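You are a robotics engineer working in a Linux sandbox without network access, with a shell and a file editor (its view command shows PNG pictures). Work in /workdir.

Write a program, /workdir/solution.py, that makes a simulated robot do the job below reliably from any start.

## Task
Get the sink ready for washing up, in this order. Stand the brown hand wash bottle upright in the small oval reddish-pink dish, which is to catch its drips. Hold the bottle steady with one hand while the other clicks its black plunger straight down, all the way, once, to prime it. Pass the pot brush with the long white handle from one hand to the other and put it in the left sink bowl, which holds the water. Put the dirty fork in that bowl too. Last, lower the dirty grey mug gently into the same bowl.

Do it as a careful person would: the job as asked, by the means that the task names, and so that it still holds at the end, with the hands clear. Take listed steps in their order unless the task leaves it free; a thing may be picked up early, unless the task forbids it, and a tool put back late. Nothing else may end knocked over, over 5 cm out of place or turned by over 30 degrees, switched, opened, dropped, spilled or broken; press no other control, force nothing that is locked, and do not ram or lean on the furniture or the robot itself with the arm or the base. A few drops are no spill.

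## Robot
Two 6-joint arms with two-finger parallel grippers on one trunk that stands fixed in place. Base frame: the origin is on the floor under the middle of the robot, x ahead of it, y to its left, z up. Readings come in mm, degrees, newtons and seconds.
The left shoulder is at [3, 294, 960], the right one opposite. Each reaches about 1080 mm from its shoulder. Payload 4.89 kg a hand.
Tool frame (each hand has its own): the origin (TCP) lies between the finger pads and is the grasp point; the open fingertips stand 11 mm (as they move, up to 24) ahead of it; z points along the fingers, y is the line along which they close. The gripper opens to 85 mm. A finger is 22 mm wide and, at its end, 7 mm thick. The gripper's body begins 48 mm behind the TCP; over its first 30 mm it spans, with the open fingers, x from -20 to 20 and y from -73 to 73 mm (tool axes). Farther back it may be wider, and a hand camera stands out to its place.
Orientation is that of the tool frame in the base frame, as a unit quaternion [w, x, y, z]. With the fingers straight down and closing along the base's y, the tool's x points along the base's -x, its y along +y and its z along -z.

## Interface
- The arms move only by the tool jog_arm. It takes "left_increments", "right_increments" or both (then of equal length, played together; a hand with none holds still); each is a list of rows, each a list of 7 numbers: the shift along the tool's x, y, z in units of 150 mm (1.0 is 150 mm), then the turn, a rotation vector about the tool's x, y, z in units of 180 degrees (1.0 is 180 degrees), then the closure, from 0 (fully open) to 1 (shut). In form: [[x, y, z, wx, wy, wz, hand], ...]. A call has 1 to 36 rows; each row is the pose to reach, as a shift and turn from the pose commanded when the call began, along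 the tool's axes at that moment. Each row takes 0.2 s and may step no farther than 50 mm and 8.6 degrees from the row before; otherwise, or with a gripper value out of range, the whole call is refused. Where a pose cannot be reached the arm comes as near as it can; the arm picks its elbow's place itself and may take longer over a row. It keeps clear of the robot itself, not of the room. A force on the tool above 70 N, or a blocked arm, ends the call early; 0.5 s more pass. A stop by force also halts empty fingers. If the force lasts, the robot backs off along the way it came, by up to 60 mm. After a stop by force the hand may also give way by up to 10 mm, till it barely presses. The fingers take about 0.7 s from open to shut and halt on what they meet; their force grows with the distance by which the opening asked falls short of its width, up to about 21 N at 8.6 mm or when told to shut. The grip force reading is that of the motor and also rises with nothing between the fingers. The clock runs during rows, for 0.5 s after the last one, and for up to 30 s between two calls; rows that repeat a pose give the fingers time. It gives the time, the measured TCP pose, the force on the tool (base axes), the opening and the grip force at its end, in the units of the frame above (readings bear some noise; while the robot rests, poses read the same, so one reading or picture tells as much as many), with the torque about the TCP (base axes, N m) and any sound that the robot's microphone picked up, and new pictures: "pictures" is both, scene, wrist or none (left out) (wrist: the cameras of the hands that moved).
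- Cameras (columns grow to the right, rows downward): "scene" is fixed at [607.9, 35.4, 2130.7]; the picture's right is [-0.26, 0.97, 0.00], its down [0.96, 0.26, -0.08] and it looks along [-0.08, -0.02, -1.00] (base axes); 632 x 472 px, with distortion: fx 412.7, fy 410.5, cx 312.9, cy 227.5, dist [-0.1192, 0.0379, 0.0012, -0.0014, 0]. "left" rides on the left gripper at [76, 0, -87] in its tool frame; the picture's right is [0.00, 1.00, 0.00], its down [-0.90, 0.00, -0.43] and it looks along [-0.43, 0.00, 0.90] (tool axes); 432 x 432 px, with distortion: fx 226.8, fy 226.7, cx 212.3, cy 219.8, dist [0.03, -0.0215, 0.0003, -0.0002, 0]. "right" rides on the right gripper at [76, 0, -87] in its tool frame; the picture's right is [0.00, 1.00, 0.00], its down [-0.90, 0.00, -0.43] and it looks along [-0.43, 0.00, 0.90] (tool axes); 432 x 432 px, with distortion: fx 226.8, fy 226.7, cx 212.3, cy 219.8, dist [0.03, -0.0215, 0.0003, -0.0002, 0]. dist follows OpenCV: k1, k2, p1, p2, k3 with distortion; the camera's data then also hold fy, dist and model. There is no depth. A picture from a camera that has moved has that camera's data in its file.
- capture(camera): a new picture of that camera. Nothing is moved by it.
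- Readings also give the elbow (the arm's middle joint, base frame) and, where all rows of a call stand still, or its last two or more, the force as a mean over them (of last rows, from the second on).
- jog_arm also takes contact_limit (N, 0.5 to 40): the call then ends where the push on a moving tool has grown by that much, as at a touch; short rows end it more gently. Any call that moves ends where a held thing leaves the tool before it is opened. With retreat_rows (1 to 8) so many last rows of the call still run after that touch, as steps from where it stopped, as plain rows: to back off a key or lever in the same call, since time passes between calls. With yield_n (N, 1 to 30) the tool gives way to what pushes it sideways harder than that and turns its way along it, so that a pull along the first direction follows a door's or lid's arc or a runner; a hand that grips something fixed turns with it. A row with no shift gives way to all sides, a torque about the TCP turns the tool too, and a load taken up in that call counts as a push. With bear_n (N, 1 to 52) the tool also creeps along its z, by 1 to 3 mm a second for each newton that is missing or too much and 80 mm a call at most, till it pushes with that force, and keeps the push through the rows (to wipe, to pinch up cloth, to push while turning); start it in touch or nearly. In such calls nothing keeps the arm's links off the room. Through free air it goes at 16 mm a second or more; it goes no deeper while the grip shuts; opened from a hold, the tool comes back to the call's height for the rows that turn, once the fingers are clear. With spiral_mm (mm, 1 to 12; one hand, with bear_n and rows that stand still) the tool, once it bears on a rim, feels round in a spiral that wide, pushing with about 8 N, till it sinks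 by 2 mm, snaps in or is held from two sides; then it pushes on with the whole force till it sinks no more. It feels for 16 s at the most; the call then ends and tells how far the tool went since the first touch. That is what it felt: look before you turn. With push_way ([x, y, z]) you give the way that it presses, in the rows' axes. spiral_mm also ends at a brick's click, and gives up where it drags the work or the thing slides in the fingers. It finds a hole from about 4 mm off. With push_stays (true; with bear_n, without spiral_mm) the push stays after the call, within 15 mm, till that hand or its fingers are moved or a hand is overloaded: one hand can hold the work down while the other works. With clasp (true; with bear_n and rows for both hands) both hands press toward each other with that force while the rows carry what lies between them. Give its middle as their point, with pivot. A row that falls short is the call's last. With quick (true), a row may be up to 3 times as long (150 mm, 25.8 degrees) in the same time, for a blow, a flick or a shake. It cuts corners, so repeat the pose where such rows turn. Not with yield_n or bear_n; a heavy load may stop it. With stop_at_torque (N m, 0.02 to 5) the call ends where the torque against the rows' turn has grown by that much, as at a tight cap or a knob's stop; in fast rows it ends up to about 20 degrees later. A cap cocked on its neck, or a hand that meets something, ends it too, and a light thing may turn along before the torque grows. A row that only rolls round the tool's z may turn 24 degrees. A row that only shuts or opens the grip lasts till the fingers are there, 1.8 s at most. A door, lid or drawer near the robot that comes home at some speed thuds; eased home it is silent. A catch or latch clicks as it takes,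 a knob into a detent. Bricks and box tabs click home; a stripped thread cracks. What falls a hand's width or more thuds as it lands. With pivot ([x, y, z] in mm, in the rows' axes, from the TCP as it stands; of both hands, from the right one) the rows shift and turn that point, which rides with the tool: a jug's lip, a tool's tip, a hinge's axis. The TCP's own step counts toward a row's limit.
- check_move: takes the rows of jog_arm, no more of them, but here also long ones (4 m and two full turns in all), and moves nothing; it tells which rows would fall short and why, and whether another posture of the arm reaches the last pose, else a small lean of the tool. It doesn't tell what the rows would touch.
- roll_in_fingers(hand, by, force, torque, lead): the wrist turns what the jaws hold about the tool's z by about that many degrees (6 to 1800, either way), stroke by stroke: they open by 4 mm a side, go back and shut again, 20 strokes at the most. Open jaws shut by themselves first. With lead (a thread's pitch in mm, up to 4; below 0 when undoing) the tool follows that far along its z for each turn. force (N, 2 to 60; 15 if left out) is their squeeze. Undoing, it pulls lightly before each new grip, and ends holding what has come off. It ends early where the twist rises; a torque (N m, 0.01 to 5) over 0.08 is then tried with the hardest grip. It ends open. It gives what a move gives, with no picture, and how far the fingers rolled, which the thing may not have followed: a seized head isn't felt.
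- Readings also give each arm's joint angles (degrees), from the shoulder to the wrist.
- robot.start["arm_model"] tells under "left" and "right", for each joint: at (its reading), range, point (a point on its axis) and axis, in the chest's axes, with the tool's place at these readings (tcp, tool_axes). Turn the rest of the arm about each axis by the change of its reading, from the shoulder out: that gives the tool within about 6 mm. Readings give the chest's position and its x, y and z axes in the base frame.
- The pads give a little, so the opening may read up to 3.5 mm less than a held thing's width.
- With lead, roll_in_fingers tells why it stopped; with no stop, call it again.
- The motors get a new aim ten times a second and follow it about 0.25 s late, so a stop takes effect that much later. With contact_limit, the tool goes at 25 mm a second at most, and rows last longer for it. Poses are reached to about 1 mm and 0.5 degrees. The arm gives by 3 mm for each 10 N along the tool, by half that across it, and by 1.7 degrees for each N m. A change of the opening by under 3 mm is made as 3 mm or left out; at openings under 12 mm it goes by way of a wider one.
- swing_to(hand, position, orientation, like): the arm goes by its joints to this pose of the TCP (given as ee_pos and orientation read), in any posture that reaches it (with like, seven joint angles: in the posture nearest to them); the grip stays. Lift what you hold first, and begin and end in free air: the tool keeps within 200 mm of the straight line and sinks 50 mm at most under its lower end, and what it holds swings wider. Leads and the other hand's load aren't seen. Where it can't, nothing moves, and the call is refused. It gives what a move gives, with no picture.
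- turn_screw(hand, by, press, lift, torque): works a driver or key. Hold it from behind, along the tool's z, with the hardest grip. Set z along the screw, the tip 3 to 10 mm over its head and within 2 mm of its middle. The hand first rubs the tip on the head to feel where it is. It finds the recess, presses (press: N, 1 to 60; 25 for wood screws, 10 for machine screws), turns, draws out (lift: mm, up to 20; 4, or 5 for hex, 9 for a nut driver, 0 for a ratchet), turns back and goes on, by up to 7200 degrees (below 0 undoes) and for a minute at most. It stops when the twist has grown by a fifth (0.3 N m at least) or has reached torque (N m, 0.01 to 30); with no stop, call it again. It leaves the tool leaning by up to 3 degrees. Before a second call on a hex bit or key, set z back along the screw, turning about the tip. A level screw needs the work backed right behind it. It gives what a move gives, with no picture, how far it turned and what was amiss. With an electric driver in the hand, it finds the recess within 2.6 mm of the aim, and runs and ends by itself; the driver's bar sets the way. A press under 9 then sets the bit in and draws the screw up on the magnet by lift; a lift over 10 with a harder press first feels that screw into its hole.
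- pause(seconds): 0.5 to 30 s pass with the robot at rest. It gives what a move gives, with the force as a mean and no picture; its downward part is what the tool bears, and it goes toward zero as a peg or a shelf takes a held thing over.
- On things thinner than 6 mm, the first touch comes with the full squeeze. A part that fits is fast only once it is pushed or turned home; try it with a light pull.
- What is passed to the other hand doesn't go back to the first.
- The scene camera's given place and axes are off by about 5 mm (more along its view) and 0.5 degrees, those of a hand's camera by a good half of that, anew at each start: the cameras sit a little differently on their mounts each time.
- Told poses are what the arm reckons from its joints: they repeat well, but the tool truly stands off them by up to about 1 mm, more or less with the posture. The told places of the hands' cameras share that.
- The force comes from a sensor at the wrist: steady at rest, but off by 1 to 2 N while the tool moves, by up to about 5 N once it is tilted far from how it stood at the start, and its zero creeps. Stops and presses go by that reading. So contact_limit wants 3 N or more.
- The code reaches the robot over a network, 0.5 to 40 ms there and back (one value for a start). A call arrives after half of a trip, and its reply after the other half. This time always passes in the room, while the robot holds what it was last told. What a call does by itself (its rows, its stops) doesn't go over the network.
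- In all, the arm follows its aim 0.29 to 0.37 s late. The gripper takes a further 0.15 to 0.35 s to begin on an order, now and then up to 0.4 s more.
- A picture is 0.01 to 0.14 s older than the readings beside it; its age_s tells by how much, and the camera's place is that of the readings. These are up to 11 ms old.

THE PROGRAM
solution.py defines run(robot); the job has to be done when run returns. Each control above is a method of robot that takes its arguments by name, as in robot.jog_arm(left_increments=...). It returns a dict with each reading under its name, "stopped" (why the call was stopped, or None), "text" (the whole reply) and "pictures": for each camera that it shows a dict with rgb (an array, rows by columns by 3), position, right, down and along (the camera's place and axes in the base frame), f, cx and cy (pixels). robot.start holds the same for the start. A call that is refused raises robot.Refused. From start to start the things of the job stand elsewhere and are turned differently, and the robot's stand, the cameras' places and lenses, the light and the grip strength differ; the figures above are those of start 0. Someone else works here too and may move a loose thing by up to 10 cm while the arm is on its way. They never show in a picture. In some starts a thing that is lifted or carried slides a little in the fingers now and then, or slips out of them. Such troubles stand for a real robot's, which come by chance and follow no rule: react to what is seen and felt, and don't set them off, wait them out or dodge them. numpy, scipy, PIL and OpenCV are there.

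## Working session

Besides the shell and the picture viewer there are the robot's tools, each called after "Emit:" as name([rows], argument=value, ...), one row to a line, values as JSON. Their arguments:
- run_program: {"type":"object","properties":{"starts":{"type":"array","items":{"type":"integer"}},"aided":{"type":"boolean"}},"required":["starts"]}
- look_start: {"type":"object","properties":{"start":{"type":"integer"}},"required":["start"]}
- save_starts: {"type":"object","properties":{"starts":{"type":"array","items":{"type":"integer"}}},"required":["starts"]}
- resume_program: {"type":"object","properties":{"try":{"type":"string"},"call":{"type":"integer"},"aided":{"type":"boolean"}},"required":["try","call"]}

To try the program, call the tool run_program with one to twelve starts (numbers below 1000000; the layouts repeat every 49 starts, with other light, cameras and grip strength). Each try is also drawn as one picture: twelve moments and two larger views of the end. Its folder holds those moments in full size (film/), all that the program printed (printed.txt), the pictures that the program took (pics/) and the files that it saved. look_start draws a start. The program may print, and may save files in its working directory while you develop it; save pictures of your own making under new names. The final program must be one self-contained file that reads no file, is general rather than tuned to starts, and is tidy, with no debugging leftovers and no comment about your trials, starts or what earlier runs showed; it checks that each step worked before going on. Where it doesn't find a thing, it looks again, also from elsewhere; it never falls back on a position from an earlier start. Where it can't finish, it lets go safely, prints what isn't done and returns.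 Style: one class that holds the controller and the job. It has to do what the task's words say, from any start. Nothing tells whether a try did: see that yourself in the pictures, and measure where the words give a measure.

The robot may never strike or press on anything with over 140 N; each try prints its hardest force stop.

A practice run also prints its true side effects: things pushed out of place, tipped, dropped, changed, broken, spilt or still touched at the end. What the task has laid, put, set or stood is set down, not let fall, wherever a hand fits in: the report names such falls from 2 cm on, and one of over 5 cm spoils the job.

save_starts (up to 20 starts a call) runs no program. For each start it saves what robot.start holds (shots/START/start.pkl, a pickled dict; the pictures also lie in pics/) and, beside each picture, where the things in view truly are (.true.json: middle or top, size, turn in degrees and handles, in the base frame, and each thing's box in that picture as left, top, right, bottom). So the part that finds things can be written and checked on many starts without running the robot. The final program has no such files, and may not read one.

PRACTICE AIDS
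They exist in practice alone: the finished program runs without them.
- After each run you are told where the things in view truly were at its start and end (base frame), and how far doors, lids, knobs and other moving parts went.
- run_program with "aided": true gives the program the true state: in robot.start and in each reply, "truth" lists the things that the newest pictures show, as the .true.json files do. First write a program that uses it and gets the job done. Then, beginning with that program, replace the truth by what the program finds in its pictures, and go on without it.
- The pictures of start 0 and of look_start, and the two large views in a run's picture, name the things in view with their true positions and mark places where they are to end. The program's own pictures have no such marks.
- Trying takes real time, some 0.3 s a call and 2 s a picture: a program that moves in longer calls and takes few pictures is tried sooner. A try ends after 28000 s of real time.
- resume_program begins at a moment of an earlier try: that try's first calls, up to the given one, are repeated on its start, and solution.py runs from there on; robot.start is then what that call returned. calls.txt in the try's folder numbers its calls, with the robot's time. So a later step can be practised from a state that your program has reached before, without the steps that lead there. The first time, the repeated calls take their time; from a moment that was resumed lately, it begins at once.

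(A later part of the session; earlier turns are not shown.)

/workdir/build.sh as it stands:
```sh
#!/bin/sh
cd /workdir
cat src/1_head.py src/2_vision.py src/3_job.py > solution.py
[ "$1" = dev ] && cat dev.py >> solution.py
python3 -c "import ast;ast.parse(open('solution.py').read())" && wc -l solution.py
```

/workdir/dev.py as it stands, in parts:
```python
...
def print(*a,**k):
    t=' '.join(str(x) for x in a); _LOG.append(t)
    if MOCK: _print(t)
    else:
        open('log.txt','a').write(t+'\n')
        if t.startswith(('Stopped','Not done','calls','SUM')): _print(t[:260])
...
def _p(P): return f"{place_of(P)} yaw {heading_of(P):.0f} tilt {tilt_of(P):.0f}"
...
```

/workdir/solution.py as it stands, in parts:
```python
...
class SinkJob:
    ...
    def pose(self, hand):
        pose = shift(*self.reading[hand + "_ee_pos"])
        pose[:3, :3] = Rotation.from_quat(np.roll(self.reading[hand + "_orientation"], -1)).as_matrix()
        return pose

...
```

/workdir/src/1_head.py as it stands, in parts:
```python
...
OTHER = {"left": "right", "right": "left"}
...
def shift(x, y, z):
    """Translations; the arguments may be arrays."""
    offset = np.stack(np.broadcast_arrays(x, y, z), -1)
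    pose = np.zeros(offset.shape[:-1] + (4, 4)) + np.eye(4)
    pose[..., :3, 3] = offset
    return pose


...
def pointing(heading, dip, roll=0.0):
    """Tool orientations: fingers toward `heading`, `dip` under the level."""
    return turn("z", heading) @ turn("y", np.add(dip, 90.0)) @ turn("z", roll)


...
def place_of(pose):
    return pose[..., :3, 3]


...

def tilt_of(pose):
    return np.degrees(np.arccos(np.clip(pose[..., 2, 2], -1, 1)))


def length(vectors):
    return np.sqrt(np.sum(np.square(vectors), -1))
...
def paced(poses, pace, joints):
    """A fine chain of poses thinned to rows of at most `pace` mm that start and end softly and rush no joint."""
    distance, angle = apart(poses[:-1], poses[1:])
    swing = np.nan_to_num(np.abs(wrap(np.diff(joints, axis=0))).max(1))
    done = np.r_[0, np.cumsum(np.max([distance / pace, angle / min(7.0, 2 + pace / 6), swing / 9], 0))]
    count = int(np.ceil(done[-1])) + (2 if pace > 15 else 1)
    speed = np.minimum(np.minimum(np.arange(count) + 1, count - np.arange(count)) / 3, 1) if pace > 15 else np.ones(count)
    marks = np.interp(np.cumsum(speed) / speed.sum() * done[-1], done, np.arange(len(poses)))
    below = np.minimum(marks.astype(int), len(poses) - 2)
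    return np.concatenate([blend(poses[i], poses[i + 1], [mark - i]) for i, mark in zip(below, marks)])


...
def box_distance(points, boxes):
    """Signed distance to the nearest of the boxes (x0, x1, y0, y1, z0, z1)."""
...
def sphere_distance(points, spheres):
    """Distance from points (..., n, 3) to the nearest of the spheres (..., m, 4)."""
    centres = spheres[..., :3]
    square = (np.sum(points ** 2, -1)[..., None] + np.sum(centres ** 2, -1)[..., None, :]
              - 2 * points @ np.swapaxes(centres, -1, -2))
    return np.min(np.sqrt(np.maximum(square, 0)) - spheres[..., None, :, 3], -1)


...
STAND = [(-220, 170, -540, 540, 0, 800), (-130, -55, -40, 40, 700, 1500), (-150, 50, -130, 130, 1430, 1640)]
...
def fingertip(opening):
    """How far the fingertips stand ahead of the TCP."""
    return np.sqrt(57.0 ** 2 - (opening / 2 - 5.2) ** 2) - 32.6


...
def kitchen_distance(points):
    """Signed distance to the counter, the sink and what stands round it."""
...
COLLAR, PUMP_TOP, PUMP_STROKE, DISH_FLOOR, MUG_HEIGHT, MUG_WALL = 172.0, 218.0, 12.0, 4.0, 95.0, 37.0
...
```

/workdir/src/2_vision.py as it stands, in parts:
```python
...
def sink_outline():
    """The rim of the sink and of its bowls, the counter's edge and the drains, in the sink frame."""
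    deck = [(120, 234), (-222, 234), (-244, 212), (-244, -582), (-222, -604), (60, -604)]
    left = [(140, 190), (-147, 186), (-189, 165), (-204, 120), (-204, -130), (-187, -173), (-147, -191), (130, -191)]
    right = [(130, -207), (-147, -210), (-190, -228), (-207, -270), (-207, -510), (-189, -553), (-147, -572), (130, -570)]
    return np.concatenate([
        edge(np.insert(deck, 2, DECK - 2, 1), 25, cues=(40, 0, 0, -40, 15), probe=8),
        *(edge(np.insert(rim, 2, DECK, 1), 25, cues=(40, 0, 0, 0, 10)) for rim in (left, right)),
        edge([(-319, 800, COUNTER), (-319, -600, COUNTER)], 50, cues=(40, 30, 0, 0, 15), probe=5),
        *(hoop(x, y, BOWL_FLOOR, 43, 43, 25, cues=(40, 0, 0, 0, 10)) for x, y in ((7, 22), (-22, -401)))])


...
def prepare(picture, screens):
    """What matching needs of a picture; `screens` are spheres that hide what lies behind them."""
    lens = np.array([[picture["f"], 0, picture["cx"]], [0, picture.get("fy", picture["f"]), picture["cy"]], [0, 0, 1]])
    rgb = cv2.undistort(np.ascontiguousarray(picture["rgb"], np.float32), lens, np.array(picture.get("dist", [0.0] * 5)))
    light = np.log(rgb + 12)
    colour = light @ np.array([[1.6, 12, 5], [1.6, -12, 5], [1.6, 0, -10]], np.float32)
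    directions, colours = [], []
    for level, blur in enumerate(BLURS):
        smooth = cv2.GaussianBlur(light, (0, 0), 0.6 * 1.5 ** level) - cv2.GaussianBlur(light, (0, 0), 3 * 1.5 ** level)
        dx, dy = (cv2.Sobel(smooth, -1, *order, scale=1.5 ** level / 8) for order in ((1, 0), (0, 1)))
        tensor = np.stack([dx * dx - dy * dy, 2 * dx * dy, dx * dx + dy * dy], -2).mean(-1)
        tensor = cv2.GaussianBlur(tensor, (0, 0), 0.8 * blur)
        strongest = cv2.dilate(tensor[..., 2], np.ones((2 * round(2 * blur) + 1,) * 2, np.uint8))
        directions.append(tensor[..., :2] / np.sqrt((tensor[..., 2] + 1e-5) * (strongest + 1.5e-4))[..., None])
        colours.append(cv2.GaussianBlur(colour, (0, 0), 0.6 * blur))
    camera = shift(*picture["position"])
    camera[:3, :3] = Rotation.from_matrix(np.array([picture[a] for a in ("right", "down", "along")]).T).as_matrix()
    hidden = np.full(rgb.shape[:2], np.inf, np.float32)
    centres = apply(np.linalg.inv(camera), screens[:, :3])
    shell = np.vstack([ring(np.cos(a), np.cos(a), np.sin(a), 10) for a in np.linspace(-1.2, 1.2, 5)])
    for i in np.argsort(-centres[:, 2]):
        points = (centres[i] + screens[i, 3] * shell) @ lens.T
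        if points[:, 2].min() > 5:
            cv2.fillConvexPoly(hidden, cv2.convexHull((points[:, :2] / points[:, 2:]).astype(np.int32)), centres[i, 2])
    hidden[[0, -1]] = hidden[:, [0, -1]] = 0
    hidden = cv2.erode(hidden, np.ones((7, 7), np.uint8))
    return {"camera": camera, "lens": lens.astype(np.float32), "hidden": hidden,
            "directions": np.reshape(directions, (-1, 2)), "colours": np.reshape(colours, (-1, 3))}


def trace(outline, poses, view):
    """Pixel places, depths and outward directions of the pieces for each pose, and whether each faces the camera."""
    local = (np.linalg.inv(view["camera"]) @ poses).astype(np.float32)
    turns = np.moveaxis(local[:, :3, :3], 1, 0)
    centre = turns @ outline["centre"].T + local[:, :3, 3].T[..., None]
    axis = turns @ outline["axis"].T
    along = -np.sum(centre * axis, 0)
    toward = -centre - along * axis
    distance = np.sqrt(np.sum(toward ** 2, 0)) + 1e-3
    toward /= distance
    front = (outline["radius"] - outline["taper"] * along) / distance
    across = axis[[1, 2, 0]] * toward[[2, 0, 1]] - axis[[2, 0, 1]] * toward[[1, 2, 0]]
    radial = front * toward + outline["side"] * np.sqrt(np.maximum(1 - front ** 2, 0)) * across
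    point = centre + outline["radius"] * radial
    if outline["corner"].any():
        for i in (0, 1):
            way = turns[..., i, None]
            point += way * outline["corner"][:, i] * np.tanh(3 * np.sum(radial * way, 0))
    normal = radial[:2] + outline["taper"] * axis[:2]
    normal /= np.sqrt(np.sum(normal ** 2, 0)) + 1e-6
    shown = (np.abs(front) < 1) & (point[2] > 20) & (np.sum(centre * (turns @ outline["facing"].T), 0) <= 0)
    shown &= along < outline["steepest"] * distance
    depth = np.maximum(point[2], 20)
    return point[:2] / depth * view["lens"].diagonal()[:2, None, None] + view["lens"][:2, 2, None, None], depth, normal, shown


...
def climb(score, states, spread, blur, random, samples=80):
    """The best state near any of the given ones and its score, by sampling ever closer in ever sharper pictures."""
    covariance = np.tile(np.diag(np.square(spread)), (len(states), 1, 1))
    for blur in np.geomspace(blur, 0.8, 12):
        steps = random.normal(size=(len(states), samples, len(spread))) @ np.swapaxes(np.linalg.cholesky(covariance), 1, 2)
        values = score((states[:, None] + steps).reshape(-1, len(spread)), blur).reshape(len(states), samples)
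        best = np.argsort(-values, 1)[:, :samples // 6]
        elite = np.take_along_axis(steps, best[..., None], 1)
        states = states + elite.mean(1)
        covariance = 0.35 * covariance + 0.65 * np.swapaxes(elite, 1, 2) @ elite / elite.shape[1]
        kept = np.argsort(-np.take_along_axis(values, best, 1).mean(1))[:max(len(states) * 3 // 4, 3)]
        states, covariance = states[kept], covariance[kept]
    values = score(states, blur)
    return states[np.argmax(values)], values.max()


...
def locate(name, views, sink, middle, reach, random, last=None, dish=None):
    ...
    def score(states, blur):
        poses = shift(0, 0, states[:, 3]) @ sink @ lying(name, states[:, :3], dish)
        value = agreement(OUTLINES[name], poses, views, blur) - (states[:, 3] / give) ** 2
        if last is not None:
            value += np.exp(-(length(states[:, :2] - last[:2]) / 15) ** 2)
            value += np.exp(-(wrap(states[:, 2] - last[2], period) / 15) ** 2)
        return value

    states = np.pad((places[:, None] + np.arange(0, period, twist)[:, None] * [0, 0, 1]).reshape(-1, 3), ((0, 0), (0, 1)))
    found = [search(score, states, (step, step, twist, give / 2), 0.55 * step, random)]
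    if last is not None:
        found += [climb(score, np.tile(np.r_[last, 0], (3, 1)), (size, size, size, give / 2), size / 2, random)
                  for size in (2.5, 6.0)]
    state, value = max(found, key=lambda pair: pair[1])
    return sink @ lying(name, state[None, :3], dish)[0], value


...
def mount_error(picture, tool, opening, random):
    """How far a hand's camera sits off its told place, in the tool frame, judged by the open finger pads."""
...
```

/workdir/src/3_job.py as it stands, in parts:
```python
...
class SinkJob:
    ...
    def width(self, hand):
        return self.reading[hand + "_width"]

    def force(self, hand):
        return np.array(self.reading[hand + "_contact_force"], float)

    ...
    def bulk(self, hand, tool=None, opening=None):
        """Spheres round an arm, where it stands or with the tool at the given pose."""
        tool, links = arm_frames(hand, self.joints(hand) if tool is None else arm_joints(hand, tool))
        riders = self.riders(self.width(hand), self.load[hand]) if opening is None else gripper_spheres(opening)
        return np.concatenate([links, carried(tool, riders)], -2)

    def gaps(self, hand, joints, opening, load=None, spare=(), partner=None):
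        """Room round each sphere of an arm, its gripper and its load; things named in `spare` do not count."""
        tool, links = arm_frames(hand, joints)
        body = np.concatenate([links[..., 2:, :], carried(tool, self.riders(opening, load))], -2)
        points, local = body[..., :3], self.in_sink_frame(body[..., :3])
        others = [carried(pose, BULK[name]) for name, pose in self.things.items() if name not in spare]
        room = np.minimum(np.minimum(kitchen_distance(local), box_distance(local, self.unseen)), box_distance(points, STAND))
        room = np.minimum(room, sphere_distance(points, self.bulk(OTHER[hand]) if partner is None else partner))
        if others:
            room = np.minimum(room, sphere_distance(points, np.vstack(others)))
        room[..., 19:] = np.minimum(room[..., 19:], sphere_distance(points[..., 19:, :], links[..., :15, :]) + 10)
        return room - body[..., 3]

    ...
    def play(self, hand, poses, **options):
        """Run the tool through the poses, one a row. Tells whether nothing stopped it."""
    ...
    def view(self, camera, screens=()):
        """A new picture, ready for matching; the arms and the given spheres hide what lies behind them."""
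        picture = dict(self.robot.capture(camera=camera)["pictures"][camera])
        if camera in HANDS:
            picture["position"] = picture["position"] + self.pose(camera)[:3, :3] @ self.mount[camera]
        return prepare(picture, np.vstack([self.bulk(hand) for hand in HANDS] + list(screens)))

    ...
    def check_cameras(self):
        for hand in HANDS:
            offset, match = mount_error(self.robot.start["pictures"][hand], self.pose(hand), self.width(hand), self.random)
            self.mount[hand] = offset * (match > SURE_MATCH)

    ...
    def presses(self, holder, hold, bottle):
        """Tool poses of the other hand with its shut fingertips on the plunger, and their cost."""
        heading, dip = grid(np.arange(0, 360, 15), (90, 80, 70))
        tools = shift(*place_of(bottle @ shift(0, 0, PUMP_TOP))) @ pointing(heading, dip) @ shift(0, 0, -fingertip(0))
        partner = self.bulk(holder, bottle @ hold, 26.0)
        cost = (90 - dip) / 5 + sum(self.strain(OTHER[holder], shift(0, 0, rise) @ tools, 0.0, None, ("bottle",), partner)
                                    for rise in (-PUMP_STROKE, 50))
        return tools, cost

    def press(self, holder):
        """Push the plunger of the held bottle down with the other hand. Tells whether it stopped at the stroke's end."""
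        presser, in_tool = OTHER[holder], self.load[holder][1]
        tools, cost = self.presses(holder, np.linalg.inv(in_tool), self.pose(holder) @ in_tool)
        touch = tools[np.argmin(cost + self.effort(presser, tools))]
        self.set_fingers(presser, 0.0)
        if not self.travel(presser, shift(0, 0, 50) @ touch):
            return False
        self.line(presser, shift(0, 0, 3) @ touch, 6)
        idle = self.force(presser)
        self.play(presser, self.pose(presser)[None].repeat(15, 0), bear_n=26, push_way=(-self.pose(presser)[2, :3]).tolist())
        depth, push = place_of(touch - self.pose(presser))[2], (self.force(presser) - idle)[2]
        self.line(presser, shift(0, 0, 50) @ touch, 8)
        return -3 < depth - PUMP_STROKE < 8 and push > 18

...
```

```bash
cd /workdir && cat dev.py && ls runs | tail -40
```

```text
# ======================= DEV OVERLAY =======================
import pickle as _pk, time as _tm, json as _js, sys as _sys
np.set_printoptions(precision=1, suppress=True, linewidth=200)
_LOG=[]; _print=print
def print(*a,**k):
    t=' '.join(str(x) for x in a); _LOG.append(t)
    if MOCK: _print(t)
    else:
        open('log.txt','a').write(t+'\n')
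        if t.startswith(('Stopped','Not done','calls','SUM')): _print(t[:260])
_NAMES={'bottle':'hand wash bottle','dish':'trinket dish','brush':'pot brush','fork':'dirty fork','mug':'dirty mug'}
def _things(rep):
    t=rep.get('truth')
    if t is None: return {}
    return {x['name']:x for x in (t['things'] if isinstance(t,dict) else t)}
def true_pose(name,t):
    P=shift(t['centre'][0],t['centre'][1],t['foot_top_z'][0])@turn('z',t['yaw'])
    if name=='mug': P=P@shift(-19,0,0)
    if name=='brush': P=P@shift(0,-6,0); P[2,3]=t['centre'][2]-6
    return P
def _p(P): return f"{place_of(P)} yaw {heading_of(P):.0f} tilt {tilt_of(P):.0f}"
class Spy:
    def __init__(s,r): s.r=r; s.start=r.start; s.Refused=r.Refused; s.n=0; s.truth=_things(r.start); s.job=None; s.t0=_tm.time()
    def __getattr__(s,k):
        f=getattr(s.r,k)
        def g(**kw):
            rep=f(**kw); s.n+=1
            s.fresh=_things(rep); s.truth.update(s.fresh)
            if k=='capture': s.pic=rep['pictures'][kw['camera']]
            if k=='jog_arm':
                for h in HANDS:
                    if h+'_increments' in kw:
                        rows=kw[h+'_increments']; o={a:b for a,b in kw.items() if 'incr' not in a}
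                        fr=_sys._getframe(1); st=[]
                        while fr and len(st)<5 and fr.f_code.co_name!='run': st.append(fr.f_code.co_name); fr=fr.f_back
                        snd=[x for x in rep['text'].split('\n') if 'sound' in x.lower() or 'heard' in x.lower()]
                        print(f"#{s.n} t{rep['t']:.1f} {h[0].upper()} {'<'.join(st[1:])} n{len(rows)} {o or ''} p{np.array(rep[h+'_ee_pos'])} F{np.array(rep[h+'_contact_force'])} M{np.round(rep[h+'_moment'],2).tolist()} w{rep[h+'_width']} g{rep[h+'_grip_force']} {rep['stopped'] or ''} {snd or ''}")
            return rep
        return g
class DevJob(SinkJob):
    def play(self,hand,poses,**o):
        ok=super().play(hand,poses,**o)
        d,a=apart(self.pose(hand),poses[-1])
        if ok and (d>3 or a>1.5): print(f'   off by {d:.1f} mm {a:.1f} deg q',self.joints(hand),'want',arm_joints(hand,poses[-1]))
        if not ok and 'contact_limit' not in o: 
            print('SUM !!! NOT OK',self.robot.n,hand,round(d),round(a),self.reading['stopped']); print(self.reading['text'])
            if not MOCK: _pk.dump((hand,poses,self.pose(hand)),open(f'notok_{self.robot.n}.pkl','wb'))
        return ok
    def route(self,hand,goal,margin):
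        t=_tm.process_time(); w=super().route(hand,goal,margin); t=_tm.process_time()-t
        if w is None or t>4: print(f'   route {hand} margin {margin} {"FAILED" if w is None else "ok"} {t:.1f}s')
        return w
    def best_grip(self,name,hands,onward):
        t=_tm.process_time(); h,hold=super().best_grip(name,hands,onward)
        if h:
            T=self.things[name]@hold; g=self.gaps(h,arm_joints(h,T),GRIP_OPENING[name],None,(name,'dish'),self.rest_bulk(OTHER[h])); print(f'   {"book" if _sys._getframe(1).f_code.co_name=="book_mug_berth" else "grip"} {name} {h} gaps {g[:22].min():.0f} {g[22:30].min():.0f} {g[30:].min():.0f} z{T[:3,2]*100} x{T[:3,0]*100} q{arm_joints(h,T)} {_tm.process_time()-t:.1f}s')
        return h,hold
    def best_berth(self,hand,load,berths,shunned=()):
        T,c=super().best_berth(hand,load,berths,shunned)
        if _sys._getframe(1).f_code.co_name=='put_down' and np.isfinite(c):
            B=np.linalg.inv(self.sink)@T@load[1]; q=arm_joints(hand,T); g=self.gaps(hand,q,GRIP_OPENING[load[0]],None,('dish',))
            rel=wrap(heading_of(T@load[1])-heading_of(self.things['dish']),180) if load[0]=='bottle' else heading_of(B)
            b=carried(T@load[1],BULK[load[0]]); o=np.vstack([carried(P,BULK[n]) for n,P in self.things.items()])*(1,1,0,1); sep=np.min(sphere_distance(b[:,:3]*(1,1,0),o)-b[:,3])
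            print(('SUM again' if shunned else '')+f'   berth {load[0]} {hand} K{place_of(B).round()} yaw {rel:.0f} tilt {tilt_of(B):.0f} cost {c:.1f} sep {sep:.0f} armgap {g[:22].min():.0f} q{q.round()}')
        return T,c
    def label(self,tag,name,cam,pic,extra=None):
        if MOCK: return
        _pk.dump(dict(pic=pic,truth=self.robot.fresh,all=dict(self.robot.truth),sink=self.sink,cam=cam,name=name,things=dict(self.things),load=dict(self.load),mount=dict(self.mount),
                      tools={h:self.pose(h) for h in HANDS},width={h:self.width(h) for h in HANDS},extra=extra),open(f'lab_{self.robot.n:03d}_{tag}_{name}_{cam}.pkl','wb'))
    def find_sink(self):
        super().find_sink(); b=self.robot.truth.get('left sink bowl')
        print('   sink',flat(self.sink),b and b['top'],'mount',self.mount)
    def spot(self,name,hand,around=None):
        before=self.things.get(name); keep=dict(self.things); t0=_tm.process_time(); r=super().spot(name,hand,around); now=self.things; self.things=keep
        self.label('spot' if around is None else 'find',name,hand,self.robot.pic,(_FOUND[0],_FOUND[1],around)); self.things=now
        t=self.robot.fresh.get(_NAMES[name]); P=_FOUND[0]; msg=f'#{self.robot.n} spot {name} {hand} {"ok" if r else "NO"} match {_FOUND[1]:.1f} {_tm.process_time()-t0:.1f}s'
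        if P is not None: msg+=f' K{flat(np.linalg.inv(self.sink)@P)}'
        big=not r
        if r and before is not None:
            d,a=apart(before,self.things[name]); msg+=f' moved {d:.1f} {a:.0f}'; big=d>15 and bowl_inset(self.last_place(name),'left')<0
        if t and P is not None:
            E=np.linalg.inv(true_pose(name,t))@P; msg+=f' err {place_of(E)} {heading_of(E):.0f} tilt {t["tilt"]}'; big|=r and length(place_of(E)[:2])>12
        print(('SUM ' if big else '')+msg)
        return r
    def holds(self,hand):
        name=self.load[hand][0]; r=super().holds(hand)
        if not r: print('SUM lost',name,'call',self.robot.n,'w',self.width(hand),'at',_p(np.linalg.inv(self.sink)@self.things[name]))
        return r
    def lower(self,hand,goal,*a):
        r=super().lower(hand,goal,*a); print(('' if r else 'SUM')+f'   lowered {r} {place_of(self.pose(hand)-goal)}'); return r
    def prime_pump(self):
        r=super().prime_pump()
        if not r: print('SUM prime failed',self.robot.n)
        return r
_FOUND=[None,0]; _locate=locate
def locate(*a,**k):
    _FOUND[:]=_locate(*a,**k); return tuple(_FOUND)
MOCK=False
def run(robot):
    job=DevJob(Spy(robot)); job.run()
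    print('calls',job.robot.n,'t',job.reading['t'],'real',round(_tm.time()-job.robot.t0),'cpu',round(_tm.process_time()))
007_start0
008_start0
009_start0
009_start2
009_start3
009_start4
009_start5
009_start6
010_start0
011_start1
011_start11
011_start12
011_start13
011_start14
011_start15
011_start16
011_start17
011_start18
011_start7
011_start8
011_start9
012_start10
012_start11
012_start15
012_start19
012_start20
012_start21
013_start10
014_start22
014_start23
014_start24
014_start25
014_start26
014_start27
014_start28
014_start29
014_start30
014_start31
014_start32
014_start33
```

```bash
cd /workdir && python3 - <<'E'
import re
h=open('src/1_head.py').read()
h=h.replace('''def tilt_of(pose):
    return np.degrees(np.arccos(np.clip(pose[..., 2, 2], -1, 1)))


''','')
open('src/1_head.py','w').write(h)
d=open('dev.py').read()
if 'def tilt_of' not in d:
    d=d.replace("def _p(P):","def tilt_of(pose): return np.degrees(np.arccos(np.clip(pose[..., 2, 2], -1, 1)))\ndef _p(P):")
open('dev.py','w').write(d)
E
./build.sh; awk 'length>120{print FILENAME": "FNR": "length}' src/*.py; python3 -m pyflakes solution.py 2>&1 | head; python3 - <<'E'
import ast,re
s=open('/workdir/solution.py').read()
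t=ast.parse(s)
names=[]
for n in ast.walk(t):
    if isinstance(n,(ast.FunctionDef,)): names.append(n.name)
for n in t.body:
    if isinstance(n,ast.Assign):
        for x in ast.walk(n.targets[0]):
            if isinstance(x,ast.Name): names.append(x.id)
for n in names:
    if len(re.findall(r'\b'+n+r'\b',s))<2: print('unused',n)
E
```

```text
1350 solution.py
src/1_head.py: 95: 122
src/2_vision.py: 121: 122
src/2_vision.py: 137: 121
src/2_vision.py: 187: 126
src/2_vision.py: 224: 123
src/2_vision.py: 287: 122
src/3_job.py: 93: 125
src/3_job.py: 319: 123
src/3_job.py: 514: 122
src/3_job.py: 519: 121
src/3_job.py: 528: 125
python3.13: No module named pyflakes
unused __init__
```

View /workdir/runs/014_start33/film.png

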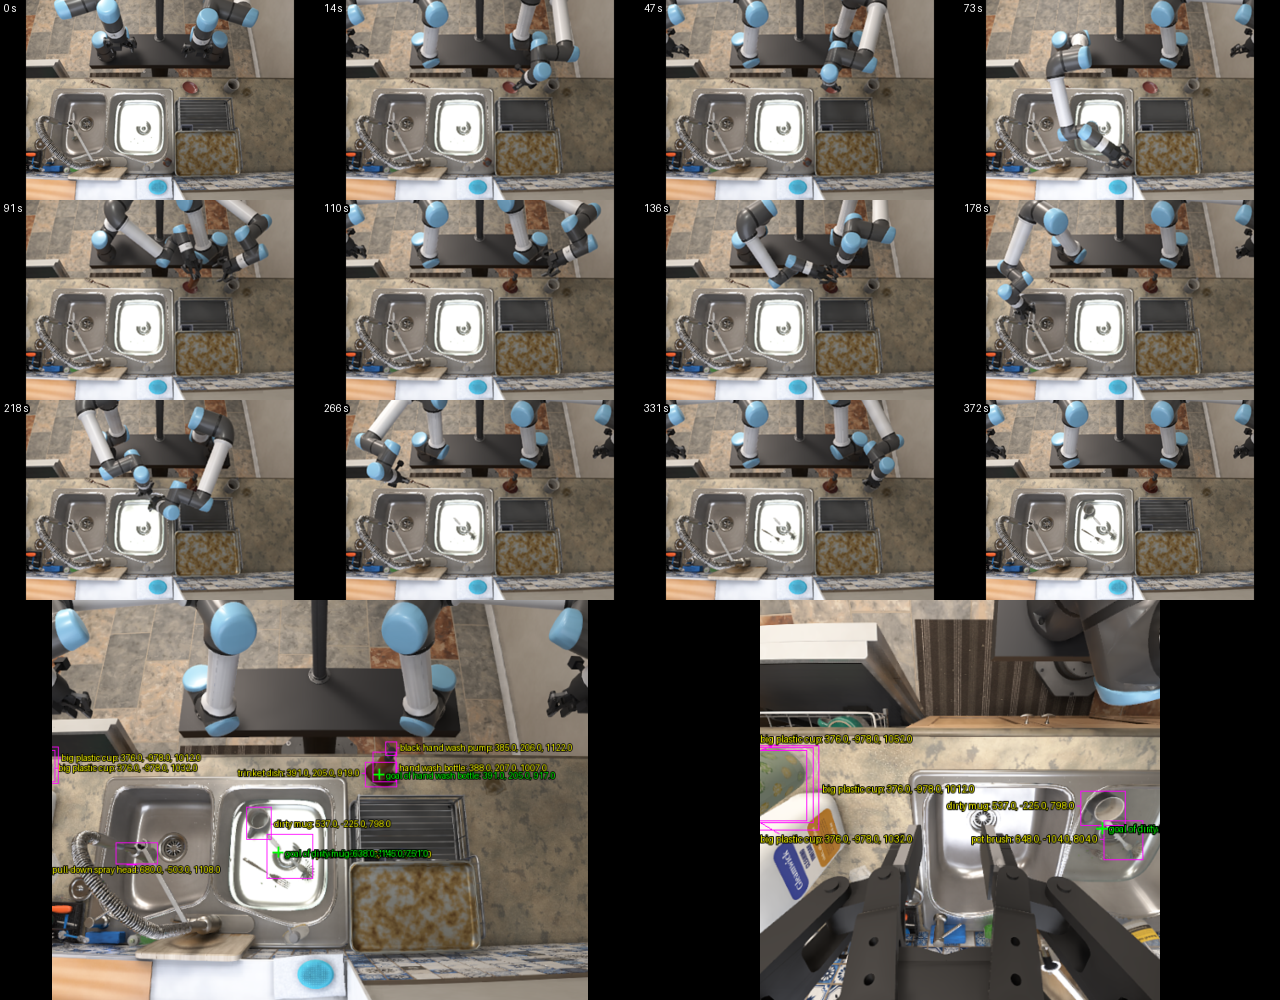

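```bash
cd /workdir && python3 - <<'E'
def sub(f,a,b):
    s=open(f).read(); assert s.count(a)==1,(f,a,s.count(a)); open(f,'w').write(s.replace(a,b))
sub('src/1_head.py','''    speed = np.minimum(np.minimum(np.arange(count) + 1, count - np.arange(count)) / 3, 1) if pace > 15 else np.ones(count)
''','''    speed = np.minimum(np.minimum(np.arange(count) + 1, count - np.arange(count)), 3 if pace > 15 else 1)
''')
sub('src/2_vision.py','''    right = [(130, -207), (-147, -210), (-190, -228), (-207, -270), (-207, -510), (-189, -553), (-147, -572), (130, -570)]
''','''    right = [(130, -207), (-147, -210), (-190, -228), (-207, -270),
             (-207, -510), (-189, -553), (-147, -572), (130, -570)]
''')
sub('src/2_vision.py','''    rgb = cv2.undistort(np.ascontiguousarray(picture["rgb"], np.float32), lens, np.array(picture.get("dist", [0.0] * 5)))
''','''    distortion = np.array(picture.get("dist", [0.0] * 5))
    rgb = cv2.undistort(np.ascontiguousarray(picture["rgb"], np.float32), lens, distortion)
''')
sub('src/2_vision.py','''    return point[:2] / depth * view["lens"].diagonal()[:2, None, None] + view["lens"][:2, 2, None, None], depth, normal, shown
''','''    pixel = point[:2] / depth * view["lens"].diagonal()[:2, None, None] + view["lens"][:2, 2, None, None]
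    return pixel, depth, normal, shown
''')
sub('src/2_vision.py','''        steps = random.normal(size=(len(states), samples, len(spread))) @ np.swapaxes(np.linalg.cholesky(covariance), 1, 2)
''','''        root = np.swapaxes(np.linalg.cholesky(covariance), 1, 2)
        steps = random.normal(size=(len(states), samples, len(spread))) @ root
''')
sub('src/2_vision.py','''    states = np.pad((places[:, None] + np.arange(0, period, twist)[:, None] * [0, 0, 1]).reshape(-1, 3), ((0, 0), (0, 1)))
''','''    twists = np.arange(0, period, twist)[:, None] * [0, 0, 1]
    states = np.pad((places[:, None] + twists).reshape(-1, 3), ((0, 0), (0, 1)))
''')
sub('src/3_job.py','''        room = np.minimum(np.minimum(kitchen_distance(local), box_distance(local, self.unseen)), box_distance(points, STAND))
        room = np.minimum(room, sphere_distance(points, self.bulk(OTHER[hand]) if partner is None else partner))
''','''        room = np.min([kitchen_distance(local), box_distance(local, self.unseen), box_distance(points, STAND),
                       sphere_distance(points, self.bulk(OTHER[hand]) if partner is None else partner)], 0)
''')
sub('src/3_job.py','''            offset, match = mount_error(self.robot.start["pictures"][hand], self.pose(hand), self.width(hand), self.random)
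''','''            picture = self.robot.start["pictures"][hand]
            offset, match = mount_error(picture, self.pose(hand), self.width(hand), self.random)
''')
sub('src/3_job.py','''        tools = shift(*place_of(bottle @ shift(0, 0, PUMP_TOP))) @ pointing(heading, dip) @ shift(0, 0, -fingertip(0))
        partner = self.bulk(holder, bottle @ hold, 26.0)
        cost = (90 - dip) / 5 + sum(self.strain(OTHER[holder], shift(0, 0, rise) @ tools, 0.0, None, ("bottle",), partner)
                                    for rise in (-PUMP_STROKE, 50))
        return tools, cost
''','''        tools = shift(*place_of(bottle @ shift(0, 0, PUMP_TOP))) @ pointing(heading, dip) @ shift(0, 0, -fingertip(0))
        partner = self.bulk(holder, bottle @ hold, 26.0)
        strain = sum(self.strain(OTHER[holder], shift(0, 0, rise) @ tools, 0.0, None, ("bottle",), partner)
                     for rise in (-PUMP_STROKE, 50))
        return tools, strain + (90 - dip) / 5
''')
sub('src/3_job.py','''        """Push the plunger of the held bottle down with the other hand. Tells whether it stopped at the stroke's end."""
''','''        """Push the plunger of the held bottle down with the other hand. Tells whether it went all the way."""
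''')
sub('src/3_job.py','''        idle = self.force(presser)
        self.play(presser, self.pose(presser)[None].repeat(15, 0), bear_n=26, push_way=(-self.pose(presser)[2, :3]).tolist())
''','''        idle, downward = self.force(presser), -self.pose(presser)[2, :3]
        self.play(presser, self.pose(presser)[None].repeat(15, 0), bear_n=26, push_way=downward.tolist())
''')
E
./build.sh dev; awk 'length>120{print FILENAME": "FNR": "length}' src/*.py; timeout 300 python3 mock.py l 34 | tail -30; grep -n "press" runs/014_start3*/log.txt | grep bear | cut -c1-260
```

```text
1460 solution.py
34 sim 292s calls 135 cpu 29 bR bR bR fR mL sep ['174', '22', '25'] []
runs/014_start30/log.txt:63:#58 t142.3 L play<press<prime_pump<prime_pump n15 {'bear_n': 26, 'push_way': [0.0028043538442934007, 0.00036178763066080214, 0.9999960023466228]} p[ 384.1  305.6 1142.3] F[-2.6  1.3 25.6] M[-0.07, 0.05, 0.01] w0.0 g12.1  
runs/014_start31/log.txt:62:#57 t136.4 L play<press<prime_pump<prime_pump n15 {'bear_n': 26, 'push_way': [-0.0028037140211698407, -0.0003719620598698931, 0.9999960004079586]} p[ 346.2  225.7 1142.1] F[-2.4  1.  27.2] M[0.06, 0.1, -0.04] w0.0 g31.0  
runs/014_start32/log.txt:62:#58 t125.4 L play<press<prime_pump<prime_pump n15 {'bear_n': 26, 'push_way': [0.0028026659310168367, 0.0003758211091520439, 0.9999960019030945]} p[ 356.1  188.9 1142.2] F[-2.7  0.2 25.3] M[0.07, 0.01, 0.02] w0.0 g16.7  
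runs/014_start33/log.txt:65:#60 t142.5 L play<press<prime_pump<prime_pump n15 {'bear_n': 26, 'push_way': [-0.005970447583687708, 0.002080761946641749, 0.999980011892924]} p[ 389.1  208.8 1142.6] F[-1.4  0.8 24.2] M[-0.01, 0.03, -0.02] w0.0 g21.5  
```

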